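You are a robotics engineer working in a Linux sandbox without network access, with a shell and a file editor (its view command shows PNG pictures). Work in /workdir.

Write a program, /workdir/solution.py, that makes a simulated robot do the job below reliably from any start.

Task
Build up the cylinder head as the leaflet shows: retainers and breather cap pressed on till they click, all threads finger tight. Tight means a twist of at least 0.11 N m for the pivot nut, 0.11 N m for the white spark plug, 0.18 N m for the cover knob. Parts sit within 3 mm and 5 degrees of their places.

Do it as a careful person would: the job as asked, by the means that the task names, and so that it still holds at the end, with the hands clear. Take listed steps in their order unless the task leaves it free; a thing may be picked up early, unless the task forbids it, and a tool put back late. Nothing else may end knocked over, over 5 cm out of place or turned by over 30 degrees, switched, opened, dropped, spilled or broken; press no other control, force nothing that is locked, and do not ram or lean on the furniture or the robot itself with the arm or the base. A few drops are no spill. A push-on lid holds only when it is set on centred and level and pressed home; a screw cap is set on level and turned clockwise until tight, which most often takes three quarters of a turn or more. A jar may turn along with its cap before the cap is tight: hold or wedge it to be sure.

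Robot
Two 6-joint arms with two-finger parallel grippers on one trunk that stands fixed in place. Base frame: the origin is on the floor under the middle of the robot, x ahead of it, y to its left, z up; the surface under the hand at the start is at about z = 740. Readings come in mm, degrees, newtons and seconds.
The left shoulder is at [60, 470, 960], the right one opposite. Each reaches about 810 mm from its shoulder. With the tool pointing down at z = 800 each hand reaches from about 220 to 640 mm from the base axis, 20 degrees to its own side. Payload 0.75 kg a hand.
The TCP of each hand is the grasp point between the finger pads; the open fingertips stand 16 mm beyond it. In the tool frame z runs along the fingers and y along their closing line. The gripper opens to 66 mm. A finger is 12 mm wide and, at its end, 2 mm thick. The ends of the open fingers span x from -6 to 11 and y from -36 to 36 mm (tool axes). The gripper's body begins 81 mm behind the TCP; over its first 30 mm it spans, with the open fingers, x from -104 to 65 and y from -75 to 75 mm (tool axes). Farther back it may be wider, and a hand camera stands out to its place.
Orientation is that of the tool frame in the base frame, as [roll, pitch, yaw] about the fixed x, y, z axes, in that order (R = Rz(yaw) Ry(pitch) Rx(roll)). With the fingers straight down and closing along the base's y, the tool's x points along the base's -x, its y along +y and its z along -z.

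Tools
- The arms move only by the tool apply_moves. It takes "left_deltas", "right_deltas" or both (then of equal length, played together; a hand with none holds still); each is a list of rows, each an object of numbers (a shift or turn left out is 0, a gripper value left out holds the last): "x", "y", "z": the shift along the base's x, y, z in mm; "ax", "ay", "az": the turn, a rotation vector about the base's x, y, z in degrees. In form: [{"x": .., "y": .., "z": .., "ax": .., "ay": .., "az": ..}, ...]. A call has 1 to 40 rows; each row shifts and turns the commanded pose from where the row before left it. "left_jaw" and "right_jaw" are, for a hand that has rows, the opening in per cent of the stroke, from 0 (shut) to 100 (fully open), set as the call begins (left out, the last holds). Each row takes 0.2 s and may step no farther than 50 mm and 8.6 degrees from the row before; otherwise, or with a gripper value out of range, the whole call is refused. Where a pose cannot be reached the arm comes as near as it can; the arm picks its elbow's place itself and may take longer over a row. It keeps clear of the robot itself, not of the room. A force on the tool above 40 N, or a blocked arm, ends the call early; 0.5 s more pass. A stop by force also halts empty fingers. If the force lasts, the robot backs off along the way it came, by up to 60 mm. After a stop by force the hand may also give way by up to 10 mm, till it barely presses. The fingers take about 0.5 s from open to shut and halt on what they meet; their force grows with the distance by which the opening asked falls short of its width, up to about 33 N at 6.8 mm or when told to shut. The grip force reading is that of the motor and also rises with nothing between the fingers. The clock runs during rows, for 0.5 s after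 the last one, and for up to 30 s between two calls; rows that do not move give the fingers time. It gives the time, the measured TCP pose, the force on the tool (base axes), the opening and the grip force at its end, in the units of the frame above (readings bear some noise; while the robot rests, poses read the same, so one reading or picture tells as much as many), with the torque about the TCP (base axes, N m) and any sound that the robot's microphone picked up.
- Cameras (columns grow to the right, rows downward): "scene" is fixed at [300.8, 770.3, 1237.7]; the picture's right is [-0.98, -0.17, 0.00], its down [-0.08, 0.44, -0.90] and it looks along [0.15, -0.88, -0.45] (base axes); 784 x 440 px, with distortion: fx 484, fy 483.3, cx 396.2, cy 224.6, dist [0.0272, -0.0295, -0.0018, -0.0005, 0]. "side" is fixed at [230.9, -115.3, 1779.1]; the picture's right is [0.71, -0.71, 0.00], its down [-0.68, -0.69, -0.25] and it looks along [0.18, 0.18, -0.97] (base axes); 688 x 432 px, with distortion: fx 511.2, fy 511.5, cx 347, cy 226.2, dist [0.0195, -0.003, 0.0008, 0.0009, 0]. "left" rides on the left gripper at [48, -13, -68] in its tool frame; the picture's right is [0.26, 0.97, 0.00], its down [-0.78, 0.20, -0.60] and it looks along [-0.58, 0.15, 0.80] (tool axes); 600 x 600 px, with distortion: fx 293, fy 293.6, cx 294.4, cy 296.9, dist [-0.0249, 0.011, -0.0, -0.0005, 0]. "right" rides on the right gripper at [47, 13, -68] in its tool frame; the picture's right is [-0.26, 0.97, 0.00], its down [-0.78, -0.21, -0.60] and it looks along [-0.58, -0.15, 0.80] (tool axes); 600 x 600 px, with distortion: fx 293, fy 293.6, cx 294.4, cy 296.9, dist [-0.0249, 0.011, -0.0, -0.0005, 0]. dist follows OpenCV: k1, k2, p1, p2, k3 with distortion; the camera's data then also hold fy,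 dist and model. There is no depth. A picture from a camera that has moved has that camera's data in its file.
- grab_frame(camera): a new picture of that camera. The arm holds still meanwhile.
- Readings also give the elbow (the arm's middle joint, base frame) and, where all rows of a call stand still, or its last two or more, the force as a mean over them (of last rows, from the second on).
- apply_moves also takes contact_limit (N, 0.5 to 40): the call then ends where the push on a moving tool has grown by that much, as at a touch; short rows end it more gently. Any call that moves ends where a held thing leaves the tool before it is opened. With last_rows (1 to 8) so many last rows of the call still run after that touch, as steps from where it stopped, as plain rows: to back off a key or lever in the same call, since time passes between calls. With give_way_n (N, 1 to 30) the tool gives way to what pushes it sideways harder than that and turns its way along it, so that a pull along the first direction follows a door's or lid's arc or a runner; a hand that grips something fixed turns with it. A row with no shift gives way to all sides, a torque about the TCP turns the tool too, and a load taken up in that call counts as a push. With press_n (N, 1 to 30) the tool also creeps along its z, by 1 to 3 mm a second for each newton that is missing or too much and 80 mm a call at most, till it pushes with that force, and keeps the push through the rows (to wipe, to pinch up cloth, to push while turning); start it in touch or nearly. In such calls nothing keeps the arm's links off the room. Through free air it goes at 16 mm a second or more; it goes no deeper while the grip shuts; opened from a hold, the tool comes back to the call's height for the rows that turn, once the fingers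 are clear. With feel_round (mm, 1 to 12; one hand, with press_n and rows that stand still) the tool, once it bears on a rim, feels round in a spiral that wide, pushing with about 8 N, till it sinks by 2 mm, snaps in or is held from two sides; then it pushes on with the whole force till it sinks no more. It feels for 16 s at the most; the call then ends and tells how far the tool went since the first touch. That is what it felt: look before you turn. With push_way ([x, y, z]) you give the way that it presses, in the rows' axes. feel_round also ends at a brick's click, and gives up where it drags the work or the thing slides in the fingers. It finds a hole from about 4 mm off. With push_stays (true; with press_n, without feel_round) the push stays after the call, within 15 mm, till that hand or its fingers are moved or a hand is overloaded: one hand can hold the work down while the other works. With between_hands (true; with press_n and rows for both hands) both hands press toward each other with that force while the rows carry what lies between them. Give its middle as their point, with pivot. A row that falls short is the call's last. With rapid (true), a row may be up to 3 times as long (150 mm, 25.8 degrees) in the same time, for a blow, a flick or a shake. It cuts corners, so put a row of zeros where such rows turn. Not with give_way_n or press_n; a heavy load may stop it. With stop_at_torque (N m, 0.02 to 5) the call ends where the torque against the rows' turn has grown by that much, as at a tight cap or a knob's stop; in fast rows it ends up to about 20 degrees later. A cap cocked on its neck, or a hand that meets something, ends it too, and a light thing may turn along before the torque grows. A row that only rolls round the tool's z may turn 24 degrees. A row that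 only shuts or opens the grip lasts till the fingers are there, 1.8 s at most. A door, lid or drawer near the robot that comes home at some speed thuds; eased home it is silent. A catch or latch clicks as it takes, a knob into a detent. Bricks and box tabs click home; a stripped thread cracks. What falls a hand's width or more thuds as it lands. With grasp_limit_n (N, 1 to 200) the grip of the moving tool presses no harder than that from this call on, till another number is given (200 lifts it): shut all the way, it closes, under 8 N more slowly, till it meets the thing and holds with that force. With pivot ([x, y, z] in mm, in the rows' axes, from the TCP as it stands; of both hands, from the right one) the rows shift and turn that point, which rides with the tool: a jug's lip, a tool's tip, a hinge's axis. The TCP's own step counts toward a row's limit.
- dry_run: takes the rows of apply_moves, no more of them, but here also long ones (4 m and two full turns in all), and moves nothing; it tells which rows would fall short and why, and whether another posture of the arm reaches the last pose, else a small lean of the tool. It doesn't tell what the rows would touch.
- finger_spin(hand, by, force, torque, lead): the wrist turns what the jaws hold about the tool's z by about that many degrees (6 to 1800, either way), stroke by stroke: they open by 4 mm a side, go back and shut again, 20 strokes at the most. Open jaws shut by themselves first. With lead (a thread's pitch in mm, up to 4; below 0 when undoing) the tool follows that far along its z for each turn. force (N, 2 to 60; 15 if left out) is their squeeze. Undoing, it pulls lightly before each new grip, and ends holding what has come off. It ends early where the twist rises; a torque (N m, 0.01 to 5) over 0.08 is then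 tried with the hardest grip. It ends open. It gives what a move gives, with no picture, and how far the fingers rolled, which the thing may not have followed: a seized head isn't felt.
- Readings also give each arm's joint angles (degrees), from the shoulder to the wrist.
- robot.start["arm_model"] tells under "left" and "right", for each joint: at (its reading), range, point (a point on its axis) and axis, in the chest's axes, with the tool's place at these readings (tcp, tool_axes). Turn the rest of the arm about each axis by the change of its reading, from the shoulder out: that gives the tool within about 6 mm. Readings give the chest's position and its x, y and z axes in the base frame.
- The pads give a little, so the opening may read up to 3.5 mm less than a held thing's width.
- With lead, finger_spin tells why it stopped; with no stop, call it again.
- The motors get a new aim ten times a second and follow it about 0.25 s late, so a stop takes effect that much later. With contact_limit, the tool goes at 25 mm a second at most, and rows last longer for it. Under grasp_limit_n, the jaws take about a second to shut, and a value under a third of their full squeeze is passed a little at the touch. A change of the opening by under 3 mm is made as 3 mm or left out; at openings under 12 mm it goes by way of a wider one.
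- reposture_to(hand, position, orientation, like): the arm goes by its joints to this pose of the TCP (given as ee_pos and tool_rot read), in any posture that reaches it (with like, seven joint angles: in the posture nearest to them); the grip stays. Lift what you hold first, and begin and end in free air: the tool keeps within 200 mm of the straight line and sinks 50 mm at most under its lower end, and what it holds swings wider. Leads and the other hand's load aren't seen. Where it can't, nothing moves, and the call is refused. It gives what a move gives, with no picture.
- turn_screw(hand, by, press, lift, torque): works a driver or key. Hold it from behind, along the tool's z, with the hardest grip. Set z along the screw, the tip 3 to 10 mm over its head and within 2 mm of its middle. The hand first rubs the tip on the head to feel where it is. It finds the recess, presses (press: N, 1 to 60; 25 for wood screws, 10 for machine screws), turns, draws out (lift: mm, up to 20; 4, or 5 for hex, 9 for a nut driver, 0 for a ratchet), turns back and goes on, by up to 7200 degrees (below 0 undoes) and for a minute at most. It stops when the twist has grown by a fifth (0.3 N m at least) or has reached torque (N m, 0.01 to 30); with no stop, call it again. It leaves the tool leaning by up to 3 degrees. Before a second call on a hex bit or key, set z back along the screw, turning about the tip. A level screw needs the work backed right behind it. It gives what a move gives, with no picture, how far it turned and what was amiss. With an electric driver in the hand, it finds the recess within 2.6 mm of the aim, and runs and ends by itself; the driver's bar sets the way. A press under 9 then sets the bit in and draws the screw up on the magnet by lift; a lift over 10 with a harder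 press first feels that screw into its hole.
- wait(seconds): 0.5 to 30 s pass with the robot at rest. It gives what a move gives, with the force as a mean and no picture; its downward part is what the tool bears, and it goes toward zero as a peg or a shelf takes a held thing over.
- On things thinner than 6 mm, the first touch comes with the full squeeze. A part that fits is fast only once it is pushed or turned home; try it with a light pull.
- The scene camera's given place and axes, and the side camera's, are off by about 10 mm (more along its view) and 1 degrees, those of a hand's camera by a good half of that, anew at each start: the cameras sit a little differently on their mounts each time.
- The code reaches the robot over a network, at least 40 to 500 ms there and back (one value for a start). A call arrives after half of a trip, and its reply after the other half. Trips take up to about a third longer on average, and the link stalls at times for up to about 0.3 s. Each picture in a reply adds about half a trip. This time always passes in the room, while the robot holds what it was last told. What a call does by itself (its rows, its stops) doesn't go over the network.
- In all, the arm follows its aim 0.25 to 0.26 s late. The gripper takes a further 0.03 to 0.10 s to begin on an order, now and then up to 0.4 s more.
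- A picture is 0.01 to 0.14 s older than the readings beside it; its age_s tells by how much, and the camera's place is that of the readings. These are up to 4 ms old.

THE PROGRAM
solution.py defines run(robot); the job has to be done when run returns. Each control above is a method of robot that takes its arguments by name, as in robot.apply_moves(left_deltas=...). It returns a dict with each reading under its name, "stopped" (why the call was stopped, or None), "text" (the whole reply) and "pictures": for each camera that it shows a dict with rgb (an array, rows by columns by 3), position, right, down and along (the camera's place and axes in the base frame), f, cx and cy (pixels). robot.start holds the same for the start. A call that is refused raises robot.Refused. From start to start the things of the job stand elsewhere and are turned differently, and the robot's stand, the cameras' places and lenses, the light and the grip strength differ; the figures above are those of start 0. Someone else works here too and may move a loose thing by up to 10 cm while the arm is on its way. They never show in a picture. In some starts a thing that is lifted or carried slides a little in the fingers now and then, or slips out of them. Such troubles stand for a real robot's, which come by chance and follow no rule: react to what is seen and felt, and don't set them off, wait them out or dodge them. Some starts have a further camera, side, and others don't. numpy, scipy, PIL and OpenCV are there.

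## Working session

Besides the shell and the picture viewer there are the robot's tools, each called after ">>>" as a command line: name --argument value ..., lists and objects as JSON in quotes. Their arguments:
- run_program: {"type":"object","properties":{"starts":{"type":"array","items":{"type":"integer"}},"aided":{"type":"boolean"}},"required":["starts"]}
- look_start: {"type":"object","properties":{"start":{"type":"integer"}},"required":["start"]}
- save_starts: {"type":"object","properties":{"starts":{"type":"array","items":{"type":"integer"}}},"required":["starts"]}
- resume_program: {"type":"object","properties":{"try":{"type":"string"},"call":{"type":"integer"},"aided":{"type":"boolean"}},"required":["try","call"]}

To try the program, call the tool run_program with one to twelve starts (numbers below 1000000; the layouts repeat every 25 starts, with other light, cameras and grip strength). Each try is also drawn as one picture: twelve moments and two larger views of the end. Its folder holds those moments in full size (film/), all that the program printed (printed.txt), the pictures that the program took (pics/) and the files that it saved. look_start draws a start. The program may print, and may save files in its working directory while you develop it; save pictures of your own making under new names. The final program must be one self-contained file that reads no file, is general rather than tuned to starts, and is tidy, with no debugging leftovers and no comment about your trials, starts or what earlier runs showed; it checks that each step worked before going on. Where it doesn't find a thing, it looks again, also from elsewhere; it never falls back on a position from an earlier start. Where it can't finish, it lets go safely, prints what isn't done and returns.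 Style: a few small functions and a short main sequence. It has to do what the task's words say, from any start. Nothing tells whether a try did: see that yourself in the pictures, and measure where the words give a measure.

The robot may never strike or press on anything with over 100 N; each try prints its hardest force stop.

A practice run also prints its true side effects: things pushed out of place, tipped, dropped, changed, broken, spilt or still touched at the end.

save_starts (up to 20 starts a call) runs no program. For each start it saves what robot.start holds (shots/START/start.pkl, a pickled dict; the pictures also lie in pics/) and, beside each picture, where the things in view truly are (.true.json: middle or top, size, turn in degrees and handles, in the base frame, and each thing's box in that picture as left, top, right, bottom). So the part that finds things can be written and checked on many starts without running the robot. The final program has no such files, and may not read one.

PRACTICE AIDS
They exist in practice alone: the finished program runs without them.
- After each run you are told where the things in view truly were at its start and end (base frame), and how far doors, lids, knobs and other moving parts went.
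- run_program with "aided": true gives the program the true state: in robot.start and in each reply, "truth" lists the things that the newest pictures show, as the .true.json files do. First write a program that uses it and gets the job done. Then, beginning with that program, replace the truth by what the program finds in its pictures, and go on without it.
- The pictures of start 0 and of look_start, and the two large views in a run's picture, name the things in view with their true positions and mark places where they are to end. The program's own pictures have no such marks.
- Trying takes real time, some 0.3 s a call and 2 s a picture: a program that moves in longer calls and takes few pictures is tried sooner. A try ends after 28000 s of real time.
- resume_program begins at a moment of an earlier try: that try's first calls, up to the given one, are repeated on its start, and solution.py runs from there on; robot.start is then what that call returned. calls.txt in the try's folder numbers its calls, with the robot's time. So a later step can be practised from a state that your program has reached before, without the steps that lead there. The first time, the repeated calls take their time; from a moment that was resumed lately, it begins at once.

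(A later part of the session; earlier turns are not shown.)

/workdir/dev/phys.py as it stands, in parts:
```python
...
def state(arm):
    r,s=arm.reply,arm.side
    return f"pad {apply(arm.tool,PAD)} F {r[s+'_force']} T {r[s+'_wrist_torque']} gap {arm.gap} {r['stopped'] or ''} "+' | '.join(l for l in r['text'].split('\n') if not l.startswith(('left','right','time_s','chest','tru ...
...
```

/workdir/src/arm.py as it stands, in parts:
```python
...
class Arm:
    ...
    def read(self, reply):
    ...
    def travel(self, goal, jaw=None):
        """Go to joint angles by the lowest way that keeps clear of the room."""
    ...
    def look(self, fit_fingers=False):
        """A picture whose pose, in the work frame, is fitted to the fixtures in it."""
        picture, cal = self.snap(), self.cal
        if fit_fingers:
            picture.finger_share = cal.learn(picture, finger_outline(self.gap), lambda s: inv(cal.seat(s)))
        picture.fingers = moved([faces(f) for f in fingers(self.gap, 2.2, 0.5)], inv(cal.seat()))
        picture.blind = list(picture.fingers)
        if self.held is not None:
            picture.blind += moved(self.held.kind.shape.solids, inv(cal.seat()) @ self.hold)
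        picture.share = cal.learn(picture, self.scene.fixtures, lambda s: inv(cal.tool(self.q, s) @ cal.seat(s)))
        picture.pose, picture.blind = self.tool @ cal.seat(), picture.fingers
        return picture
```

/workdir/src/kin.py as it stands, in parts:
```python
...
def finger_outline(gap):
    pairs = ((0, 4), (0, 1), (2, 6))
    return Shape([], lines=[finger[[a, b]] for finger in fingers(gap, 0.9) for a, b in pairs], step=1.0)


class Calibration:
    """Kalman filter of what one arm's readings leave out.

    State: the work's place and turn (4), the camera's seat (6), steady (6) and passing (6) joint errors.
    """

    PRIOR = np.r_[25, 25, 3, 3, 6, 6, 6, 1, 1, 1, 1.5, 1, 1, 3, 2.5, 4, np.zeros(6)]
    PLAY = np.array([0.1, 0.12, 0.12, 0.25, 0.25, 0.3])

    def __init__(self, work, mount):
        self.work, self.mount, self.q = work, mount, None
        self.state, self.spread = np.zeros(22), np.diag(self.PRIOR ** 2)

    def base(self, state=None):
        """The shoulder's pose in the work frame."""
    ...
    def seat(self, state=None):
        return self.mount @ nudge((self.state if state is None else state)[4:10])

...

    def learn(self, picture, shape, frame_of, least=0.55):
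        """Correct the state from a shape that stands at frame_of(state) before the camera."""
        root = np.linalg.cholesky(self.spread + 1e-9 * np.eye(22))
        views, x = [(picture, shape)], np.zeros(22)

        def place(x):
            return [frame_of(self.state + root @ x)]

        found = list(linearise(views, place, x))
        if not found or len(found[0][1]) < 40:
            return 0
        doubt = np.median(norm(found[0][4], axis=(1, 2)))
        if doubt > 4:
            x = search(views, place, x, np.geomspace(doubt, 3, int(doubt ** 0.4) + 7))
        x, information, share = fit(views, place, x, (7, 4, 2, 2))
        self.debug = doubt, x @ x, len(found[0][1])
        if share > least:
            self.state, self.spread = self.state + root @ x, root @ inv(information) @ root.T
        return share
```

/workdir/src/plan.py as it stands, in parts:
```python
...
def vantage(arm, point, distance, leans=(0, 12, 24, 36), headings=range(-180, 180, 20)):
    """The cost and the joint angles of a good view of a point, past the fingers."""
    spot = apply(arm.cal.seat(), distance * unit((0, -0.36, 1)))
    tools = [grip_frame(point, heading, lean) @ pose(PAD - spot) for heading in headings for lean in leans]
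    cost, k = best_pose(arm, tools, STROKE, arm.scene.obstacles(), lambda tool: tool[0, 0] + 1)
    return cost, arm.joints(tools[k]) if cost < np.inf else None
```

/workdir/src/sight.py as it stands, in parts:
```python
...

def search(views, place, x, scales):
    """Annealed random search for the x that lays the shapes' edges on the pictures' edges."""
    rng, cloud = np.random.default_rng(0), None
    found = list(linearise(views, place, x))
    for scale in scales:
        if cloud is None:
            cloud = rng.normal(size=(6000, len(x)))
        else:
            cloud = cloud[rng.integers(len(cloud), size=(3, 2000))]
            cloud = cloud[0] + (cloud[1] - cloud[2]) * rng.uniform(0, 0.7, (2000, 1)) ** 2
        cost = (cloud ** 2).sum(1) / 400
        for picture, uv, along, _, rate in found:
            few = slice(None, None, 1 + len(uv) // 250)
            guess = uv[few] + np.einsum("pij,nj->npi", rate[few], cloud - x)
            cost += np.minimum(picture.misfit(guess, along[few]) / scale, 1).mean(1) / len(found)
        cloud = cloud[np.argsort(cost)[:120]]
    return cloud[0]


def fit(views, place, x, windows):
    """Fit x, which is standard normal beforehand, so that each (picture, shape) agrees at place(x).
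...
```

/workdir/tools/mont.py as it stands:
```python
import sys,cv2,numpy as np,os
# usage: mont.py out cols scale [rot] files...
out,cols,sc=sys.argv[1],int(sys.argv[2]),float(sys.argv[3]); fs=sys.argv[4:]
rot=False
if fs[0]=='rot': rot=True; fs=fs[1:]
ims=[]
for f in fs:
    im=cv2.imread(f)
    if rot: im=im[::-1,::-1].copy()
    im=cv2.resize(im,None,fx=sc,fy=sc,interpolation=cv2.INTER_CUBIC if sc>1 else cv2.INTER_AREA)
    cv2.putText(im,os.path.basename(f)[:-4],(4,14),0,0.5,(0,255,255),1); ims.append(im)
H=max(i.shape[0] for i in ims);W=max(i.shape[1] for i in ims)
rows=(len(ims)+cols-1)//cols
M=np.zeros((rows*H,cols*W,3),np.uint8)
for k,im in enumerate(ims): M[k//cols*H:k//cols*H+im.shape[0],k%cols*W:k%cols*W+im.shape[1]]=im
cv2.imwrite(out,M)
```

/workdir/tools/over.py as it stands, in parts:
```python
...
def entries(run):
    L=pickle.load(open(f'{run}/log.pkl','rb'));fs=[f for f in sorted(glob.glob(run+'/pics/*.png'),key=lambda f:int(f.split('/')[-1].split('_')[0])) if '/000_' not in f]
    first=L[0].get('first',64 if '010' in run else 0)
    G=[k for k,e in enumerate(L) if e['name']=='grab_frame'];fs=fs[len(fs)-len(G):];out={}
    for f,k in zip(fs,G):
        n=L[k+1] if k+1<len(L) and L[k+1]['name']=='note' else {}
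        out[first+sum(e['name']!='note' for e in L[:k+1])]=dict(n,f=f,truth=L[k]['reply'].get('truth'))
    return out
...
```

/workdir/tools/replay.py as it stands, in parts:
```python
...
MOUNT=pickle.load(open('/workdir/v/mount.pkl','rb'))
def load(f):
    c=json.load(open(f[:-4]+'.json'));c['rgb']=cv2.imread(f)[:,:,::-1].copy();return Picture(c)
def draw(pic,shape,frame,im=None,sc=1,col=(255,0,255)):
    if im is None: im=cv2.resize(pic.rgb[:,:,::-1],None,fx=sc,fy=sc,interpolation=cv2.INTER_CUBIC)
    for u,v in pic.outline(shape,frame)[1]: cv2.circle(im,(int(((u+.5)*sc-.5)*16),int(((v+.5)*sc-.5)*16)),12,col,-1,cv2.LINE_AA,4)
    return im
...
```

>>> run_program --starts '[25,26,27,28,29,30,31,32,33,34,35,36]' --aided true

```text
start 25: the program ran to its end; ended at 47 s after 22 calls; force stops 0; side effects: none; picture: runs/020_start25/film.png
truly, at the start (base frame, mm): valve spring middle [377.0, 51.0, 761.0], turned 42.0 degrees; push rod middle [585.0, 150.0, 797.0], turned -90.0 degrees; rocker arm middle [531.0, 201.0, 757.0], turned 89.0 degrees; valve spring middle [347.0, -70.0, 761.0], turned -115.0 degrees; push rod middle [585.0, 200.0, 797.0], turned -90.0 degrees; rocker arm middle [489.0, 112.0, 757.0], turned 104.0 degrees; cork gasket middle [430.0, -165.0, 760.0], turned -90.0 degrees; rocker cover middle [414.0, -323.0, 783.0], turned -71.0 degrees; spring retainer middle [525.0, 166.0, 754.0], turned 105.0 degrees; pivot nut middle [433.0, 325.0, 757.0], turned 11.0 degrees; spring retainer middle [622.0, 161.0, 754.0], turned 93.0 degrees; pivot nut middle [336.0, 242.0, 757.0], turned -148.0 degrees; white spark plug middle [636.0, -130.0, 761.0], turned 70.0 degrees; cover knob middle [545.0, -220.0, 759.0],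 turned -65.0 degrees; breather cap middle [625.0, -234.0, 759.0], turned -119.0 degrees; cylinder head middle [505.0, 0.0, 824.0], turned -90.0 degrees
truly, at the end (base frame, mm): valve spring middle [377.0, 51.0, 761.0], turned 42.0 degrees; push rod middle [585.0, 150.0, 797.0], turned -90.0 degrees; rocker arm middle [531.0, 201.0, 757.0], turned 89.0 degrees; valve spring middle [347.0, -70.0, 761.0], turned -115.0 degrees; push rod middle [585.0, 200.0, 797.0], turned -90.0 degrees; rocker arm middle [489.0, 112.0, 757.0], turned 104.0 degrees; cork gasket middle [430.0, -165.0, 760.0], turned -90.0 degrees; rocker cover middle [414.0, -323.0, 783.0], turned -71.0 degrees; spring retainer middle [525.0, 166.0, 754.0], turned 105.0 degrees; pivot nut middle [433.0, 325.0, 757.0], turned 11.0 degrees; spring retainer middle [622.0, 161.0, 754.0], turned 93.0 degrees; pivot nut middle [336.0, 242.0, 757.0], turned -148.0 degrees; white spark plug middle [636.0, -130.0, 761.0], turned 70.0 degrees; cover knob middle [545.0, -220.0, 759.0], turned -65.0 degrees; breather cap middle [625.0, -234.0, 759.0], turned -119.0 degrees; cylinder head middle [505.0, 0.0, 824.0], turned -90.0 degrees

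start 26: the program ran to its end; ended at 36 s after 22 calls; force stops 0; side effects: none; picture: runs/020_start26/film.png
truly, at the start (base frame, mm): valve spring middle [342.0, -79.0, 761.0], turned -61.0 degrees; push rod middle [535.0, 0.0, 797.0], turned -90.0 degrees; rocker arm middle [480.0, 33.0, 757.0], turned -19.0 degrees; valve spring middle [383.0, 8.0, 761.0], turned 124.0 degrees; push rod middle [535.0, 50.0, 797.0], turned -90.0 degrees; rocker arm middle [574.0, -28.0, 757.0], turned -156.0 degrees; cork gasket middle [380.0, -315.0, 760.0], turned -90.0 degrees; rocker cover middle [503.0, -463.0, 783.0], turned 162.0 degrees; spring retainer middle [348.0, -178.0, 754.0], turned -79.0 degrees; pivot nut middle [416.0, 175.0, 757.0], turned -73.0 degrees; spring retainer middle [472.0, -38.0, 754.0], turned 139.0 degrees; pivot nut middle [360.0, 220.0, 750.0], turned -87.0 degrees; white spark plug middle [514.0, -264.0, 761.0], turned -52.0 degrees; cover knob middle [581.0, -227.0, 755.0], turned -4.0 degrees; breather cap middle [454.0, -262.0, 759.0], turned -102.0 degrees; cylinder head middle [455.0, -150.0, 824.0], turned -90.0 degrees
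truly, at the end (base frame, mm): valve spring middle [342.0, -79.0, 761.0], turned -61.0 degrees; push rod middle [535.0, 0.0, 797.0], turned -90.0 degrees; rocker arm middle [480.0, 33.0, 757.0], turned -19.0 degrees; valve spring middle [383.0, 8.0, 761.0], turned 124.0 degrees; push rod middle [535.0, 50.0, 797.0], turned -90.0 degrees; rocker arm middle [574.0, -28.0, 757.0], turned -156.0 degrees; cork gasket middle [380.0, -315.0, 760.0], turned -90.0 degrees; rocker cover middle [503.0, -463.0, 783.0], turned 162.0 degrees; spring retainer middle [348.0, -178.0, 754.0], turned -79.0 degrees; pivot nut middle [416.0, 175.0, 757.0], turned -73.0 degrees; spring retainer middle [472.0, -38.0, 754.0], turned 139.0 degrees; pivot nut middle [360.0, 220.0, 750.0], turned -87.0 degrees; white spark plug middle [514.0, -264.0, 761.0], turned -52.0 degrees; cover knob middle [581.0, -227.0, 755.0], turned -4.0 degrees; breather cap middle [454.0, -262.0, 759.0], turned -102.0 degrees; cylinder head middle [455.0, -150.0, 824.0], turned -90.0 degrees

start 27: the program ran to its end; ended at 43 s after 22 calls; force stops 0; side effects: none; picture: runs/020_start27/film.png
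truly, at the start (base frame, mm): valve spring middle [291.0, -74.0, 761.0], turned -88.0 degrees; push rod middle [535.0, -50.0, 797.0], turned -90.0 degrees; rocker arm middle [308.0, -217.0, 757.0], turned 149.0 degrees; valve spring middle [330.0, 0.0, 761.0], turned -90.0 degrees; push rod middle [535.0, 0.0, 797.0], turned -90.0 degrees; rocker arm middle [485.0, 1.0, 757.0], turned 177.0 degrees; cork gasket middle [380.0, -365.0, 760.0], turned -90.0 degrees; rocker cover middle [473.0, -508.0, 783.0], turned -73.0 degrees; spring retainer middle [437.0, -49.0, 754.0], turned 28.0 degrees; pivot nut middle [328.0, 151.0, 757.0], turned 143.0 degrees; spring retainer middle [439.0, -90.0, 754.0], turned -21.0 degrees; pivot nut middle [362.0, 159.0, 757.0], turned -85.0 degrees; white spark plug middle [597.0, -358.0, 750.0], turned -14.0 degrees; cover knob middle [590.0, -274.0, 755.0], turned -8.0 degrees; breather cap middle [580.0, -147.0, 759.0], turned -73.0 degrees; cylinder head middle [455.0, -200.0, 824.0], turned -90.0 degrees
truly, at the end (base frame, mm): valve spring middle [291.0, -74.0, 761.0], turned -88.0 degrees; push rod middle [535.0, -50.0, 797.0], turned -90.0 degrees; rocker arm middle [308.0, -217.0, 757.0], turned 149.0 degrees; valve spring middle [330.0, 0.0, 761.0], turned -90.0 degrees; push rod middle [535.0, 0.0, 797.0], turned -90.0 degrees; rocker arm middle [485.0, 1.0, 757.0], turned 177.0 degrees; cork gasket middle [380.0, -365.0, 760.0], turned -90.0 degrees; rocker cover middle [473.0, -508.0, 783.0], turned -73.0 degrees; spring retainer middle [437.0, -49.0, 754.0], turned 28.0 degrees; pivot nut middle [328.0, 151.0, 757.0], turned 143.0 degrees; spring retainer middle [439.0, -90.0, 754.0], turned -21.0 degrees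; pivot nut middle [362.0, 159.0, 757.0], turned -85.0 degrees; white spark plug middle [597.0, -358.0, 750.0], turned -14.0 degrees; cover knob middle [590.0, -274.0, 755.0], turned -8.0 degrees; breather cap middle [580.0, -147.0, 759.0], turned -73.0 degrees; cylinder head middle [455.0, -200.0, 824.0], turned -90.0 degrees

start 28: the program ran to its end; ended at 46 s after 22 calls; force stops 0; side effects: none; picture: runs/020_start28/film.png
truly, at the start (base frame, mm): valve spring middle [290.0, 207.0, 761.0], turned 69.0 degrees; push rod middle [485.0, 250.0, 797.0], turned -90.0 degrees; rocker arm middle [533.0, 294.0, 756.0], turned -118.0 degrees; valve spring middle [275.0, 22.0, 761.0], turned -178.0 degrees; push rod middle [485.0, 300.0, 797.0], turned -90.0 degrees; rocker arm middle [371.0, 252.0, 757.0], turned -163.0 degrees; cork gasket middle [330.0, -65.0, 760.0], turned -90.0 degrees; rocker cover middle [338.0, -186.0, 783.0], turned 1.0 degrees; spring retainer middle [258.0, 97.0, 754.0], turned 1.0 degrees; pivot nut middle [375.0, 358.0, 757.0], turned 20.0 degrees; spring retainer middle [452.0, 244.0, 754.0], turned -170.0 degrees; pivot nut middle [462.0, 412.0, 757.0], turned 70.0 degrees; white spark plug middle [541.0, -4.0, 751.0], turned -5.0 degrees; cover knob middle [536.0, -147.0, 753.0], turned -127.0 degrees; breather cap middle [553.0, 64.0, 749.0], turned -3.0 degrees; cylinder head middle [405.0, 100.0, 824.0], turned -90.0 degrees
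truly, at the end (base frame, mm): valve spring middle [290.0, 207.0, 761.0], turned 69.0 degrees; push rod middle [485.0, 250.0, 797.0], turned -90.0 degrees; rocker arm middle [533.0, 294.0, 756.0], turned -118.0 degrees; valve spring middle [275.0, 22.0, 761.0], turned -178.0 degrees; push rod middle [485.0, 300.0, 797.0], turned -90.0 degrees; rocker arm middle [371.0, 252.0, 757.0], turned -163.0 degrees; cork gasket middle [330.0, -65.0, 760.0], turned -90.0 degrees; rocker cover middle [338.0, -186.0, 783.0], turned 1.0 degrees; spring retainer middle [258.0, 97.0, 754.0], turned 1.0 degrees; pivot nut middle [375.0, 358.0, 757.0], turned 20.0 degrees; spring retainer middle [452.0, 244.0, 754.0], turned -170.0 degrees; pivot nut middle [462.0, 412.0, 757.0], turned 70.0 degrees; white spark plug middle [541.0, -4.0, 751.0], turned -5.0 degrees; cover knob middle [536.0, -147.0, 753.0], turned -127.0 degrees; breather cap middle [553.0, 64.0, 749.0], turned -3.0 degrees; cylinder head middle [405.0, 100.0, 824.0], turned -90.0 degrees

start 29: the program ran to its end; ended at 37 s after 22 calls; force stops 0; side effects: none; picture: runs/020_start29/film.png
truly, at the start (base frame, mm): valve spring middle [359.0, -83.0, 761.0], turned -116.0 degrees; push rod middle [585.0, 0.0, 797.0], turned -90.0 degrees; rocker arm middle [549.0, 68.0, 757.0], turned 162.0 degrees; valve spring middle [415.0, 68.0, 761.0], turned -159.0 degrees; push rod middle [585.0, 50.0, 797.0], turned -90.0 degrees; rocker arm middle [475.0, -33.0, 757.0], turned 89.0 degrees; cork gasket middle [430.0, -315.0, 760.0], turned -90.0 degrees; rocker cover middle [482.0, -499.0, 783.0], turned 75.0 degrees; spring retainer middle [380.0, -147.0, 754.0], turned 97.0 degrees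; pivot nut middle [384.0, 175.0, 757.0], turned -26.0 degrees; spring retainer middle [615.0, 12.0, 754.0], turned 79.0 degrees; pivot nut middle [451.0, 100.0, 757.0], turned -114.0 degrees; white spark plug middle [618.0, -317.0, 761.0], turned -173.0 degrees; cover knob middle [612.0, -217.0, 762.0], turned -36.0 degrees; breather cap middle [507.0, -287.0, 760.0], turned -57.0 degrees; cylinder head middle [505.0, -150.0, 824.0], turned -90.0 degrees
truly, at the end (base frame, mm): valve spring middle [359.0, -83.0, 761.0], turned -116.0 degrees; push rod middle [585.0, 0.0, 797.0], turned -90.0 degrees; rocker arm middle [549.0, 68.0, 757.0], turned 162.0 degrees; valve spring middle [415.0, 68.0, 761.0], turned -159.0 degrees; push rod middle [585.0, 50.0, 797.0], turned -90.0 degrees; rocker arm middle [475.0, -33.0, 757.0], turned 89.0 degrees; cork gasket middle [430.0, -315.0, 760.0], turned -90.0 degrees; rocker cover middle [482.0, -499.0, 783.0], turned 75.0 degrees; spring retainer middle [380.0, -147.0, 754.0], turned 97.0 degrees; pivot nut middle [384.0, 175.0, 757.0], turned -26.0 degrees; spring retainer middle [615.0, 12.0, 754.0], turned 79.0 degrees; pivot nut middle [451.0, 100.0, 757.0], turned -114.0 degrees; white spark plug middle [618.0, -317.0, 761.0], turned -173.0 degrees; cover knob middle [612.0, -217.0, 762.0], turned -36.0 degrees; breather cap middle [507.0, -287.0, 760.0], turned -57.0 degrees; cylinder head middle [505.0, -150.0, 824.0], turned -90.0 degrees

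start 30: the program ran to its end; ended at 40 s after 22 calls; force stops 0; side effects: none; picture: runs/020_start30/film.png
truly, at the start (base frame, mm): valve spring middle [294.0, -51.0, 761.0], turned -25.0 degrees; push rod middle [535.0, 0.0, 797.0], turned -90.0 degrees; rocker arm middle [408.0, -35.0, 757.0], turned -64.0 degrees; valve spring middle [407.0, 13.0, 761.0], turned 41.0 degrees; push rod middle [535.0, 50.0, 797.0], turned -90.0 degrees; rocker arm middle [503.0, 31.0, 757.0], turned -169.0 degrees; cork gasket middle [380.0, -315.0, 760.0], turned -90.0 degrees; rocker cover middle [486.0, -468.0, 783.0], turned -97.0 degrees; spring retainer middle [294.0, -180.0, 754.0], turned -38.0 degrees; pivot nut middle [418.0, 123.0, 757.0], turned -176.0 degrees; spring retainer middle [370.0, 69.0, 754.0], turned 6.0 degrees; pivot nut middle [403.0, 156.0, 757.0], turned 140.0 degrees; white spark plug middle [608.0, -311.0, 750.0], turned -25.0 degrees; cover knob middle [570.0, -155.0, 753.0], turned 123.0 degrees; breather cap middle [499.0, -318.0, 759.0], turned 45.0 degrees; cylinder head middle [455.0, -150.0, 824.0], turned -90.0 degrees
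truly, at the end (base frame, mm): valve spring middle [294.0, -51.0, 761.0], turned -25.0 degrees; push rod middle [535.0, 0.0, 797.0], turned -90.0 degrees; rocker arm middle [408.0, -35.0, 757.0], turned -64.0 degrees; valve spring middle [407.0, 13.0, 761.0], turned 41.0 degrees; push rod middle [535.0, 50.0, 797.0], turned -90.0 degrees; rocker arm middle [503.0, 31.0, 757.0], turned -169.0 degrees; cork gasket middle [380.0, -315.0, 760.0], turned -90.0 degrees; rocker cover middle [486.0, -468.0, 783.0], turned -97.0 degrees; spring retainer middle [294.0, -180.0, 754.0], turned -38.0 degrees; pivot nut middle [418.0, 123.0, 757.0], turned -176.0 degrees; spring retainer middle [370.0, 69.0, 754.0], turned 6.0 degrees; pivot nut middle [403.0, 156.0, 757.0], turned 140.0 degrees; white spark plug middle [608.0, -311.0, 750.0], turned -25.0 degrees; cover knob middle [570.0, -155.0, 753.0], turned 123.0 degrees; breather cap middle [499.0, -318.0, 759.0], turned 45.0 degrees; cylinder head middle [455.0, -150.0, 824.0], turned -90.0 degrees

start 31: the program ran to its end; ended at 44 s after 22 calls; force stops 0; side effects: none; picture: runs/020_start31/film.png
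truly, at the start (base frame, mm): valve spring middle [308.0, -74.0, 761.0], turned -48.0 degrees; push rod middle [535.0, 0.0, 797.0], turned -90.0 degrees; rocker arm middle [302.0, -129.0, 757.0], turned 38.0 degrees; valve spring middle [302.0, -197.0, 761.0], turned 3.0 degrees; push rod middle [535.0, 50.0, 797.0], turned -90.0 degrees; rocker arm middle [492.0, 2.0, 757.0], turned 178.0 degrees; cork gasket middle [380.0, -315.0, 760.0], turned -90.0 degrees; rocker cover middle [432.0, -504.0, 783.0], turned 125.0 degrees; spring retainer middle [380.0, -10.0, 754.0], turned -123.0 degrees; pivot nut middle [444.0, 152.0, 757.0], turned 34.0 degrees; spring retainer middle [585.0, -57.0, 750.0], turned -154.0 degrees; pivot nut middle [347.0, 173.0, 757.0], turned 26.0 degrees; white spark plug middle [594.0, -272.0, 753.0], turned -91.0 degrees; cover knob middle [577.0, -362.0, 753.0], turned -145.0 degrees; breather cap middle [612.0, -194.0, 749.0], turned 111.0 degrees; cylinder head middle [455.0, -150.0, 824.0], turned -90.0 degrees
truly, at the end (base frame, mm): valve spring middle [308.0, -74.0, 761.0], turned -48.0 degrees; push rod middle [535.0, 0.0, 797.0], turned -90.0 degrees; rocker arm middle [302.0, -129.0, 757.0], turned 38.0 degrees; valve spring middle [302.0, -197.0, 761.0], turned 3.0 degrees; push rod middle [535.0, 50.0, 797.0], turned -90.0 degrees; rocker arm middle [492.0, 2.0, 757.0], turned 178.0 degrees; cork gasket middle [380.0, -315.0, 760.0], turned -90.0 degrees; rocker cover middle [432.0, -504.0, 783.0], turned 125.0 degrees; spring retainer middle [380.0, -10.0, 754.0], turned -123.0 degrees; pivot nut middle [444.0, 152.0, 757.0], turned 34.0 degrees; spring retainer middle [585.0, -57.0, 750.0], turned -154.0 degrees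; pivot nut middle [347.0, 173.0, 757.0], turned 26.0 degrees; white spark plug middle [594.0, -272.0, 753.0], turned -91.0 degrees; cover knob middle [577.0, -362.0, 753.0], turned -145.0 degrees; breather cap middle [612.0, -194.0, 749.0], turned 111.0 degrees; cylinder head middle [455.0, -150.0, 824.0], turned -90.0 degrees

start 32: the program ran to its end; ended at 42 s after 22 calls; force stops 0; side effects: none; picture: runs/020_start32/film.png
truly, at the start (base frame, mm): valve spring middle [294.0, -28.0, 761.0], turned 38.0 degrees; push rod middle [535.0, 50.0, 797.0], turned -90.0 degrees; rocker arm middle [493.0, 75.0, 757.0], turned 168.0 degrees; valve spring middle [447.0, 46.0, 761.0], turned -151.0 degrees; push rod middle [535.0, 100.0, 797.0], turned -90.0 degrees; rocker arm middle [289.0, 103.0, 757.0], turned -167.0 degrees; cork gasket middle [380.0, -265.0, 760.0], turned -90.0 degrees; rocker cover middle [549.0, -433.0, 782.0], turned -178.0 degrees; spring retainer middle [400.0, 24.0, 754.0], turned 31.0 degrees; pivot nut middle [356.0, 198.0, 757.0], turned -72.0 degrees; spring retainer middle [433.0, 93.0, 754.0], turned -66.0 degrees; pivot nut middle [370.0, 257.0, 757.0], turned 8.0 degrees; white spark plug middle [534.0, -215.0, 761.0], turned 77.0 degrees; cover knob middle [628.0, -143.0, 749.0], turned -146.0 degrees; breather cap middle [603.0, -240.0, 749.0], turned -64.0 degrees; cylinder head middle [455.0, -100.0, 824.0], turned -90.0 degrees
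truly, at the end (base frame, mm): valve spring middle [294.0, -28.0, 761.0], turned 38.0 degrees; push rod middle [535.0, 50.0, 797.0], turned -90.0 degrees; rocker arm middle [493.0, 75.0, 757.0], turned 168.0 degrees; valve spring middle [447.0, 46.0, 761.0], turned -151.0 degrees; push rod middle [535.0, 100.0, 797.0], turned -90.0 degrees; rocker arm middle [289.0, 103.0, 757.0], turned -167.0 degrees; cork gasket middle [380.0, -265.0, 760.0], turned -90.0 degrees; rocker cover middle [549.0, -433.0, 782.0], turned -178.0 degrees; spring retainer middle [400.0, 24.0, 754.0], turned 31.0 degrees; pivot nut middle [356.0, 198.0, 757.0], turned -72.0 degrees; spring retainer middle [433.0, 93.0, 754.0], turned -66.0 degrees; pivot nut middle [370.0, 257.0, 757.0], turned 8.0 degrees; white spark plug middle [534.0, -215.0, 761.0], turned 77.0 degrees; cover knob middle [628.0, -143.0, 749.0], turned -146.0 degrees; breather cap middle [603.0, -240.0, 749.0], turned -64.0 degrees; cylinder head middle [455.0, -100.0, 824.0], turned -90.0 degrees

start 33: the program ran to its end; ended at 44 s after 22 calls; force stops 0; side effects: none; picture: runs/020_start33/film.png
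truly, at the start (base frame, mm): valve spring middle [295.0, 100.0, 761.0], turned 135.0 degrees; push rod middle [535.0, 100.0, 797.0], turned -90.0 degrees; rocker arm middle [589.0, 47.0, 754.0], turned 45.0 degrees; valve spring middle [388.0, 86.0, 761.0], turned 115.0 degrees; push rod middle [535.0, 150.0, 797.0], turned -90.0 degrees; rocker arm middle [397.0, 134.0, 757.0], turned 92.0 degrees; cork gasket middle [380.0, -215.0, 760.0], turned -90.0 degrees; rocker cover middle [420.0, -395.0, 783.0], turned -25.0 degrees; spring retainer middle [342.0, -105.0, 754.0], turned 134.0 degrees; pivot nut middle [333.0, 296.0, 757.0], turned 54.0 degrees; spring retainer middle [570.0, 120.0, 754.0], turned -110.0 degrees; pivot nut middle [362.0, 189.0, 757.0], turned 89.0 degrees; white spark plug middle [498.0, -193.0, 763.0], turned -10.0 degrees; cover knob middle [569.0, -275.0, 753.0], turned 166.0 degrees; breather cap middle [603.0, -135.0, 749.0], turned 155.0 degrees; cylinder head middle [455.0, -50.0, 824.0], turned -90.0 degrees
truly, at the end (base frame, mm): valve spring middle [295.0, 100.0, 761.0], turned 135.0 degrees; push rod middle [535.0, 100.0, 797.0], turned -90.0 degrees; rocker arm middle [589.0, 47.0, 754.0], turned 45.0 degrees; valve spring middle [388.0, 86.0, 761.0], turned 115.0 degrees; push rod middle [535.0, 150.0, 797.0], turned -90.0 degrees; rocker arm middle [397.0, 134.0, 757.0], turned 92.0 degrees; cork gasket middle [380.0, -215.0, 760.0], turned -90.0 degrees; rocker cover middle [420.0, -395.0, 783.0], turned -25.0 degrees; spring retainer middle [342.0, -105.0, 754.0], turned 134.0 degrees; pivot nut middle [333.0, 296.0, 757.0], turned 54.0 degrees; spring retainer middle [570.0, 120.0, 754.0], turned -110.0 degrees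; pivot nut middle [362.0, 189.0, 757.0], turned 89.0 degrees; white spark plug middle [498.0, -193.0, 763.0], turned -10.0 degrees; cover knob middle [569.0, -275.0, 753.0], turned 166.0 degrees; breather cap middle [603.0, -135.0, 749.0], turned 155.0 degrees; cylinder head middle [455.0, -50.0, 824.0], turned -90.0 degrees

start 34: the program ran to its end; ended at 41 s after 22 calls; force stops 0; side effects: none; picture: runs/020_start34/film.png
truly, at the start (base frame, mm): valve spring middle [308.0, 81.0, 761.0], turned -2.0 degrees; push rod middle [535.0, 100.0, 797.0], turned -90.0 degrees; rocker arm middle [460.0, 89.0, 757.0], turned 11.0 degrees; valve spring middle [564.0, 75.0, 761.0], turned -135.0 degrees; push rod middle [535.0, 150.0, 797.0], turned -90.0 degrees; rocker arm middle [392.0, 100.0, 757.0], turned 159.0 degrees; cork gasket middle [380.0, -215.0, 760.0], turned -90.0 degrees; rocker cover middle [421.0, -353.0, 783.0], turned 167.0 degrees; spring retainer middle [375.0, 160.0, 754.0], turned 115.0 degrees; pivot nut middle [321.0, 290.0, 757.0], turned 126.0 degrees; spring retainer middle [345.0, -39.0, 754.0], turned 12.0 degrees; pivot nut middle [536.0, 211.0, 757.0], turned -52.0 degrees; white spark plug middle [508.0, -266.0, 761.0], turned 176.0 degrees; cover knob middle [603.0, -208.0, 749.0], turned 18.0 degrees; breather cap middle [562.0, -150.0, 759.0], turned 58.0 degrees; cylinder head middle [455.0, -50.0, 824.0], turned -90.0 degrees
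truly, at the end (base frame, mm): valve spring middle [308.0, 81.0, 761.0], turned -2.0 degrees; push rod middle [535.0, 100.0, 797.0], turned -90.0 degrees; rocker arm middle [460.0, 89.0, 757.0], turned 11.0 degrees; valve spring middle [564.0, 75.0, 761.0], turned -135.0 degrees; push rod middle [535.0, 150.0, 797.0], turned -90.0 degrees; rocker arm middle [392.0, 100.0, 757.0], turned 159.0 degrees; cork gasket middle [380.0, -215.0, 760.0], turned -90.0 degrees; rocker cover middle [421.0, -353.0, 783.0], turned 167.0 degrees; spring retainer middle [375.0, 160.0, 754.0], turned 115.0 degrees; pivot nut middle [321.0, 290.0, 757.0], turned 126.0 degrees; spring retainer middle [345.0, -39.0, 754.0], turned 12.0 degrees; pivot nut middle [536.0, 211.0, 757.0], turned -52.0 degrees; white spark plug middle [508.0, -266.0, 761.0], turned 176.0 degrees; cover knob middle [603.0, -208.0, 749.0], turned 18.0 degrees; breather cap middle [562.0, -150.0, 759.0], turned 58.0 degrees; cylinder head middle [455.0, -50.0, 824.0], turned -90.0 degrees

start 35: the program ran to its end; ended at 41 s after 22 calls; force stops 0; side effects: none; picture: runs/020_start35/film.png
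truly, at the start (base frame, mm): valve spring middle [348.0, 126.0, 761.0], turned -17.0 degrees; push rod middle [535.0, 100.0, 797.0], turned -90.0 degrees; rocker arm middle [322.0, -47.0, 757.0], turned -141.0 degrees; valve spring middle [574.0, 94.0, 761.0], turned 75.0 degrees; push rod middle [535.0, 150.0, 797.0], turned -90.0 degrees; rocker arm middle [447.0, 169.0, 757.0], turned -149.0 degrees; cork gasket middle [380.0, -215.0, 760.0], turned -90.0 degrees; rocker cover middle [431.0, -381.0, 783.0], turned 127.0 degrees; spring retainer middle [455.0, 82.0, 754.0], turned 50.0 degrees; pivot nut middle [303.0, 291.0, 757.0], turned -61.0 degrees; spring retainer middle [308.0, -139.0, 754.0], turned 18.0 degrees; pivot nut middle [345.0, 240.0, 757.0], turned 163.0 degrees; white spark plug middle [696.0, -319.0, 750.0], turned 59.0 degrees; cover knob middle [635.0, -27.0, 749.0], turned -165.0 degrees; breather cap middle [457.0, -184.0, 759.0], turned -96.0 degrees; cylinder head middle [455.0, -50.0, 824.0], turned -90.0 degrees
truly, at the end (base frame, mm): valve spring middle [348.0, 126.0, 761.0], turned -17.0 degrees; push rod middle [535.0, 100.0, 797.0], turned -90.0 degrees; rocker arm middle [322.0, -47.0, 757.0], turned -141.0 degrees; valve spring middle [574.0, 94.0, 761.0], turned 75.0 degrees; push rod middle [535.0, 150.0, 797.0], turned -90.0 degrees; rocker arm middle [447.0, 169.0, 757.0], turned -149.0 degrees; cork gasket middle [380.0, -215.0, 760.0], turned -90.0 degrees; rocker cover middle [431.0, -381.0, 783.0], turned 127.0 degrees; spring retainer middle [455.0, 82.0, 754.0], turned 50.0 degrees; pivot nut middle [303.0, 291.0, 757.0], turned -61.0 degrees; spring retainer middle [308.0, -139.0, 754.0], turned 18.0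 degrees; pivot nut middle [345.0, 240.0, 757.0], turned 163.0 degrees; white spark plug middle [696.0, -319.0, 750.0], turned 59.0 degrees; cover knob middle [635.0, -27.0, 749.0], turned -165.0 degrees; breather cap middle [457.0, -184.0, 759.0], turned -96.0 degrees; cylinder head middle [455.0, -50.0, 824.0], turned -90.0 degrees

start 36: the program ran to its end; ended at 36 s after 22 calls; force stops 0; side effects: none; picture: runs/020_start36/film.png
truly, at the start (base frame, mm): valve spring middle [299.0, -95.0, 761.0], turned -171.0 degrees; push rod middle [485.0, -50.0, 797.0], turned -90.0 degrees; rocker arm middle [372.0, -14.0, 757.0], turned 74.0 degrees; valve spring middle [473.0, -83.0, 761.0], turned 131.0 degrees; push rod middle [485.0, 0.0, 797.0], turned -90.0 degrees; rocker arm middle [443.0, 9.0, 757.0], turned 38.0 degrees; cork gasket middle [330.0, -365.0, 760.0], turned -90.0 degrees; rocker cover middle [474.0, -520.0, 783.0], turned 115.0 degrees; spring retainer middle [340.0, -79.0, 754.0], turned 22.0 degrees; pivot nut middle [387.0, 147.0, 757.0], turned 45.0 degrees; spring retainer middle [287.0, -249.0, 754.0], turned -178.0 degrees; pivot nut middle [362.0, 66.0, 757.0], turned 84.0 degrees; white spark plug middle [550.0, -207.0, 750.0], turned 48.0 degrees; cover knob middle [550.0, -351.0, 749.0], turned 15.0 degrees; breather cap middle [426.0, -408.0, 759.0], turned -53.0 degrees; cylinder head middle [405.0, -200.0, 824.0], turned -90.0 degrees
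truly, at the end (base frame, mm): valve spring middle [299.0, -95.0, 761.0], turned -171.0 degrees; push rod middle [485.0, -50.0, 797.0], turned -90.0 degrees; rocker arm middle [372.0, -14.0, 757.0], turned 74.0 degrees; valve spring middle [473.0, -83.0, 761.0], turned 131.0 degrees; push rod middle [485.0, 0.0, 797.0], turned -90.0 degrees; rocker arm middle [443.0, 9.0, 757.0], turned 38.0 degrees; cork gasket middle [330.0, -365.0, 760.0], turned -90.0 degrees; rocker cover middle [474.0, -520.0, 783.0], turned 115.0 degrees; spring retainer middle [340.0, -79.0, 754.0], turned 22.0 degrees; spring retainer middle [287.0, -249.0, 754.0], turned -178.0 degrees; white spark plug middle [550.0, -207.0, 750.0], turned 48.0 degrees; cover knob middle [550.0, -351.0, 749.0], turned 15.0 degrees; breather cap middle [426.0, -408.0, 759.0], turned -53.0 degrees; cylinder head middle [405.0, -200.0, 824.0], turned -90.0 degrees; engine leaflet middle [675.0, -200.0, 873.0], turned -90.0 degrees; engine job board middle [375.0, -200.0, 760.0], turned -90.0 degrees
```

```bash
cd /workdir
grep -h -c "no vantage" runs/020*/log.txt | tr '\n' ' '; for f in runs/020*/log.txt; do awk '{ if ($2=="look") printf "L%.2f ", $5 }' $f; grep -oP '\] \d\.\d\d \d\.\d\d' $f | tr -d ']' | tr '\n' '|'; echo; done; cat runs/020_start25/log.txt | cut -c1-220; python tools/mont.py v/m.png 4 0.5 180 $(ls runs/020_start28/pics/*.png | grep -v 000_ | tail -8)
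```

```text
0 0 0 0 0 0 0 0 0 0 0 0 L0.91 L0.94  0.90 0.65| 0.95 0.67| 0.95 0.61| 0.84 0.60| 0.85 0.94| 0.85 0.98| 0.98 0.99| 0.87 0.98|
L0.95 L0.87  0.87 0.91| 0.96 1.00| 0.85 1.00| 0.79 0.96| 0.90 0.99| 0.83 1.00| 0.77 0.96| 0.82 1.00|
L0.96 L0.91  0.87 1.00| 0.95 0.98| 0.87 1.00| 0.85 0.96| 0.91 0.96| 0.83 0.98| 0.82 1.00| 0.87 1.00|
L0.88 L0.93  0.89 0.99| 0.96 1.00| 0.93 1.00| 0.88 0.98| 0.88 0.99| 0.83 0.99| 0.99 0.99| 0.89 0.98|
L0.93 L0.92  0.93 0.96| 1.00 1.00| 0.92 1.00| 0.88 0.97| 0.87 1.00| 0.83 0.99| 0.88 0.99| 0.88 0.99|
L0.96 L0.92  0.93 0.92| 0.98 1.00| 0.95 1.00| 0.88 0.97| 0.90 0.98| 0.84 1.00| 0.83 0.97| 0.90 0.99|
L0.93 L0.91  0.92 0.91| 0.98 1.00| 0.90 1.00| 0.87 0.96| 0.88 0.97| 0.83 0.99| 0.90 0.97| 0.90 0.97|
L0.94 L0.95  0.90 0.97| 0.99 1.00| 0.91 1.00| 0.84 0.97| 0.91 0.99| 0.91 1.00| 0.88 0.97| 0.87 1.00|
L0.92 L0.89  0.87 0.99| 0.96 0.99| 0.93 1.00| 0.81 0.99| 0.87 0.99| 0.81 1.00| 0.92 0.99| 0.89 0.98|
L0.93 L0.87  0.92 0.96| 0.96 1.00| 0.97 1.00| 0.85 0.96| 0.84 0.99| 0.81 1.00| 0.95 0.99| 0.88 1.00|
L0.96 L0.88  0.93 0.98| 0.99 0.99| 0.97 1.00| 0.90 0.98| 0.85 0.97| 0.80 0.98| 0.91 0.99| 0.88 1.00|
L0.92 L0.87  0.92 0.96| 0.97 1.00| 0.89 1.00| 0.87 0.96| 0.89 0.91| 0.85 0.99| 0.82 1.00| 0.88 1.00|
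2 look left 0.6064516129032258 0.9062811565304087
4 look right 0.9871794871794872 0.9355687047994741
7 left -90 90 0.1 [-51.6  29.3  69.6   1.2  79.5 -52. ] 0.90 0.65 [  6.7   9.6 981. ] [-1.3 -5.9 -4.8 -1.  -4.7 14.  15.   0.8  1.  -1.1  0.4  0.7 -0.4 -1.2  1.   1.9]
9 left -90 300 0.1 [-30.5   4.4 106.9   1.3  67.4 -31. ] 0.95 0.67 [  4.5   3.7 353. ] [-0.5 -4.2 -3.3 -0.4 -4.7 14.  15.   0.7  1.  -1.1  0.4  0.6 -0.5 -1.4  1.2  1.4]
11 left 110 300 0.1 [-20.2  41.3  48.2   1.5  89.3 -20.7] 0.95 0.61 [  6.    1.2 196. ] [-0.4 -3.9 -3.4 -0.3 -4.8 13.9 15.   0.6  1.  -1.1  0.4  0.6 -0.4 -1.5  1.   1.4]
13 left 110 90 0.7 [-39.3  45.6  43.9   5.5  78.1 -20.5] 0.84 0.60 [  4.6   2.  464. ] [-0.2 -4.7 -3.4 -0.4 -4.8 13.9 15.   0.6  1.1 -1.1  0.5  0.7 -0.6 -1.6  1.   1.5]
16 right -90 90 0.2 [49.7 30.7 67.4  0.2 83.2 51.3] 0.85 0.94 [   6.2    0.6 1064. ] [ 4.2 -0.5  0.5  0.3  4.1  3.2  7.9  0.  -0.1 -0.3  0.  -0.  -0.  -0.1 -1.1 -1.9]
18 right -90 300 0.1 [ 28.3   5.5 105.5   0.1  70.1  29.9] 0.85 0.98 [  4.7   1.  476. ] [ 5.   0.2 -0.4  0.1  4.2  3.3  7.9  0.1 -0.1 -0.3  0.1  0.2 -0.3 -0.2 -1.1 -1.6]
20 right 110 300 0.2 [17.3 43.1 45.6  0.2 92.4 -1.2] 0.98 0.99 [  5.6   0.9 346. ] [ 5.2  0.8 -0.1  0.2  4.2  3.2  7.9  0.  -0.1 -0.3  0.   0.3 -0.5 -0.1 -1.  -1.8]
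22 right 110 90 0.9 [33.6 46.7 41.9  1.5 80.8 -4.8] 0.87 0.98 [  4.6   1.1 488. ] [ 5.3  0.7 -0.1  0.2  4.2  3.3  7.9  0.1 -0.1 -0.3  0.   0.3 -0.5 -0.1 -1.  -1.8][ WARN:0@0.007] global loadsave.cpp:275 findDecoder imread_('180'): can't open/read file: check file path/integrity
Traceback (most recent call last):
  File "/workdir/tools/mont.py", line 10, in <module>
    im=cv2.resize(im,None,fx=sc,fy=sc,interpolation=cv2.INTER_CUBIC if sc>1 else cv2.INTER_AREA)
cv2.error: OpenCV(4.12.0) /io/opencv/modules/imgproc/src/resize.cpp:4208: error: (-215:Assertion failed) !ssize.empty() in function 'resize'
```

View /workdir/v/m.png

```text
The path /workdir/v/m.png does not exist. Please provide a valid path.
```

```bash
cd /workdir; python tools/mont.py v/m.png 4 0.5 rot $(ls runs/020_start28/pics/*.png | grep -v 000_ | tail -8); cat > tools/fing.py <<'E'
from over import *
run=sys.argv[1];E=entries(run);ims=[]
for a in sys.argv[2:]:
    e=E[int(a)];p=load(e['f']);im=cv2.resize((255*(p.rgb[:,:,::-1]/255.)**.5).astype(np.uint8),None,fx=1.3,fy=1.3);draw(p,finger_outline(e['gap']),inv(e['seat']),im,1.3);ims.append(im[300:,:])
cv2.imwrite('v/f.png',np.hstack(ims))
E
python tools/fing.py runs/020_start25 9 18
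```

```text
(no output)
```

View /workdir/v/m.png

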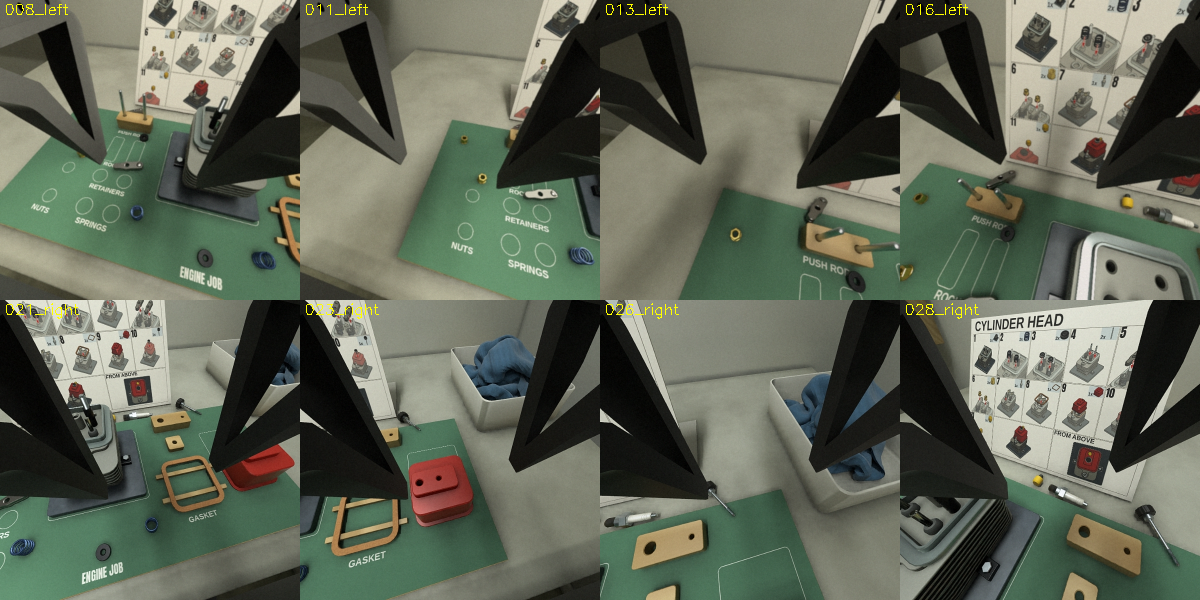

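View /workdir/v/f.png

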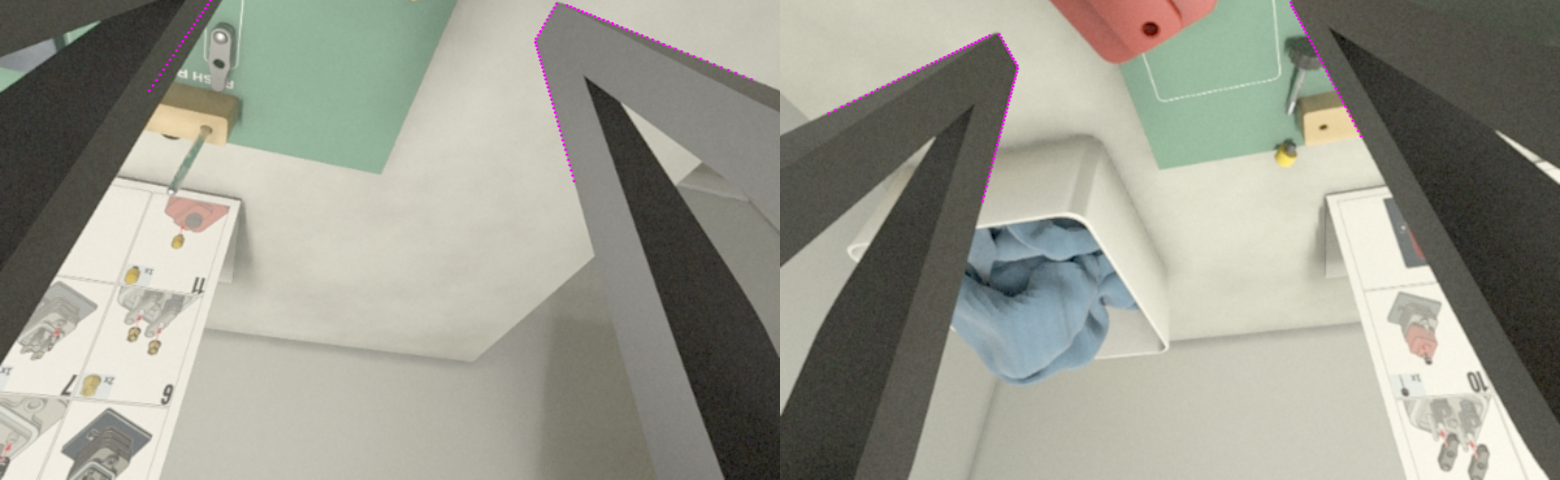

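```bash
cd /workdir; cat > tools/fing2.py <<'E'
from over import *
fs=sorted(glob.glob('shots/*/pics/000_left.png')+glob.glob('shots/*/pics/000_right.png')+glob.glob('runs/02*/pics/000_left.png')+glob.glob('runs/02*/pics/000_right.png'));S=[];bad=[];t=time.time()
for f in fs:
    h='left' if 'left' in f else 'right';p=load(f);cal=Calibration(np.eye(4),MOUNT[h]);cal.travel(np.zeros(6))
    s=cal.learn(p,finger_outline(66),lambda s:inv(cal.seat(s)),0);S.append(np.r_[s,cal.state[4:10]])
    if s<.85:
        print(f,round(s,2),cal.state[4:10]);im=(255*(p.rgb[:,:,::-1]/255.)**.5).astype(np.uint8).copy();bad.append(draw(p,finger_outline(66),inv(cal.seat()),im)[200:500])
S=np.array(S);print(len(S),(time.time()-t)/len(S),np.sort(S[:,0])[:12],S[S[:,0]>.85].mean(0),S[S[:,0]>.85].std(0))
if bad: bad=(bad+[bad[0]*0])[:len(bad)+len(bad)%2][:6];cv2.imwrite('v/f.png',np.vstack([np.hstack(bad[k:k+2]) for k in range(0,len(bad),2)]))
E
python tools/fing2.py
```

```text
runs/020_start25/pics/000_left.png 0.61 [-3.75  9.85 15.    0.44  0.59 -0.83]
74 0.29032306091205495 [0.61 0.88 0.9  0.91 0.92 0.95 0.95 0.96 0.96 0.96 0.96 0.97] [ 0.98 -0.27  0.29 -1.52 -0.12 -0.01 -0.12] [0.02 3.32 3.33 5.64 0.31 0.38 0.38]
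```

```bash
cd /workdir; python - <<'E'
s=open('src/kin.py').read()
s=s.replace("""        if doubt > 4:
            x = search(views, place, x, np.geomspace(doubt, 3, int(doubt ** 0.4) + 7))
        x, information, share = fit(views, place, x, (7, 4, 2, 2))
""","""        for attempt in range(4 if doubt > 4 else 1):
            if doubt > 4:
                x = search(views, place, x, np.geomspace(doubt, 3, int(doubt ** 0.4) + 7), attempt)
            x, information, share = fit(views, place, x, (7, 4, 2, 2))
            if share > least:
                break
""").replace("25, 25, 3, 3, 6, 6, 6, 1, 1, 1,","25, 25, 3, 3, 5, 5, 8, 0.7, 0.7, 0.7,").replace("least=0.55","least=0.65")
open('src/kin.py','w').write(s)
s=open('src/sight.py').read()
s=s.replace("def search(views, place, x, scales):","def search(views, place, x, scales, seed=0):").replace("default_rng(0)","default_rng(seed)")
open('src/sight.py','w').write(s)
s=open('src/arm.py').read()
s=s.replace("lambda s: inv(cal.seat(s)))","lambda s: inv(cal.seat(s)), 0.82)")
open('src/arm.py','w').write(s)
E
sed -i 's/lambda s:inv(cal.seat(s)),0)/lambda s:inv(cal.seat(s)),.82)/' tools/fing2.py; python tools/fing2.py
```

```text
74 0.28580786730792074 [0.88 0.9  0.92 0.95 0.95 0.96 0.96 0.96 0.96 0.96 0.96 0.97] [ 0.98 -0.38  0.48 -1.48 -0.11  0.   -0.13] [0.02 3.33 3.52 6.06 0.29 0.3  0.38]
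```

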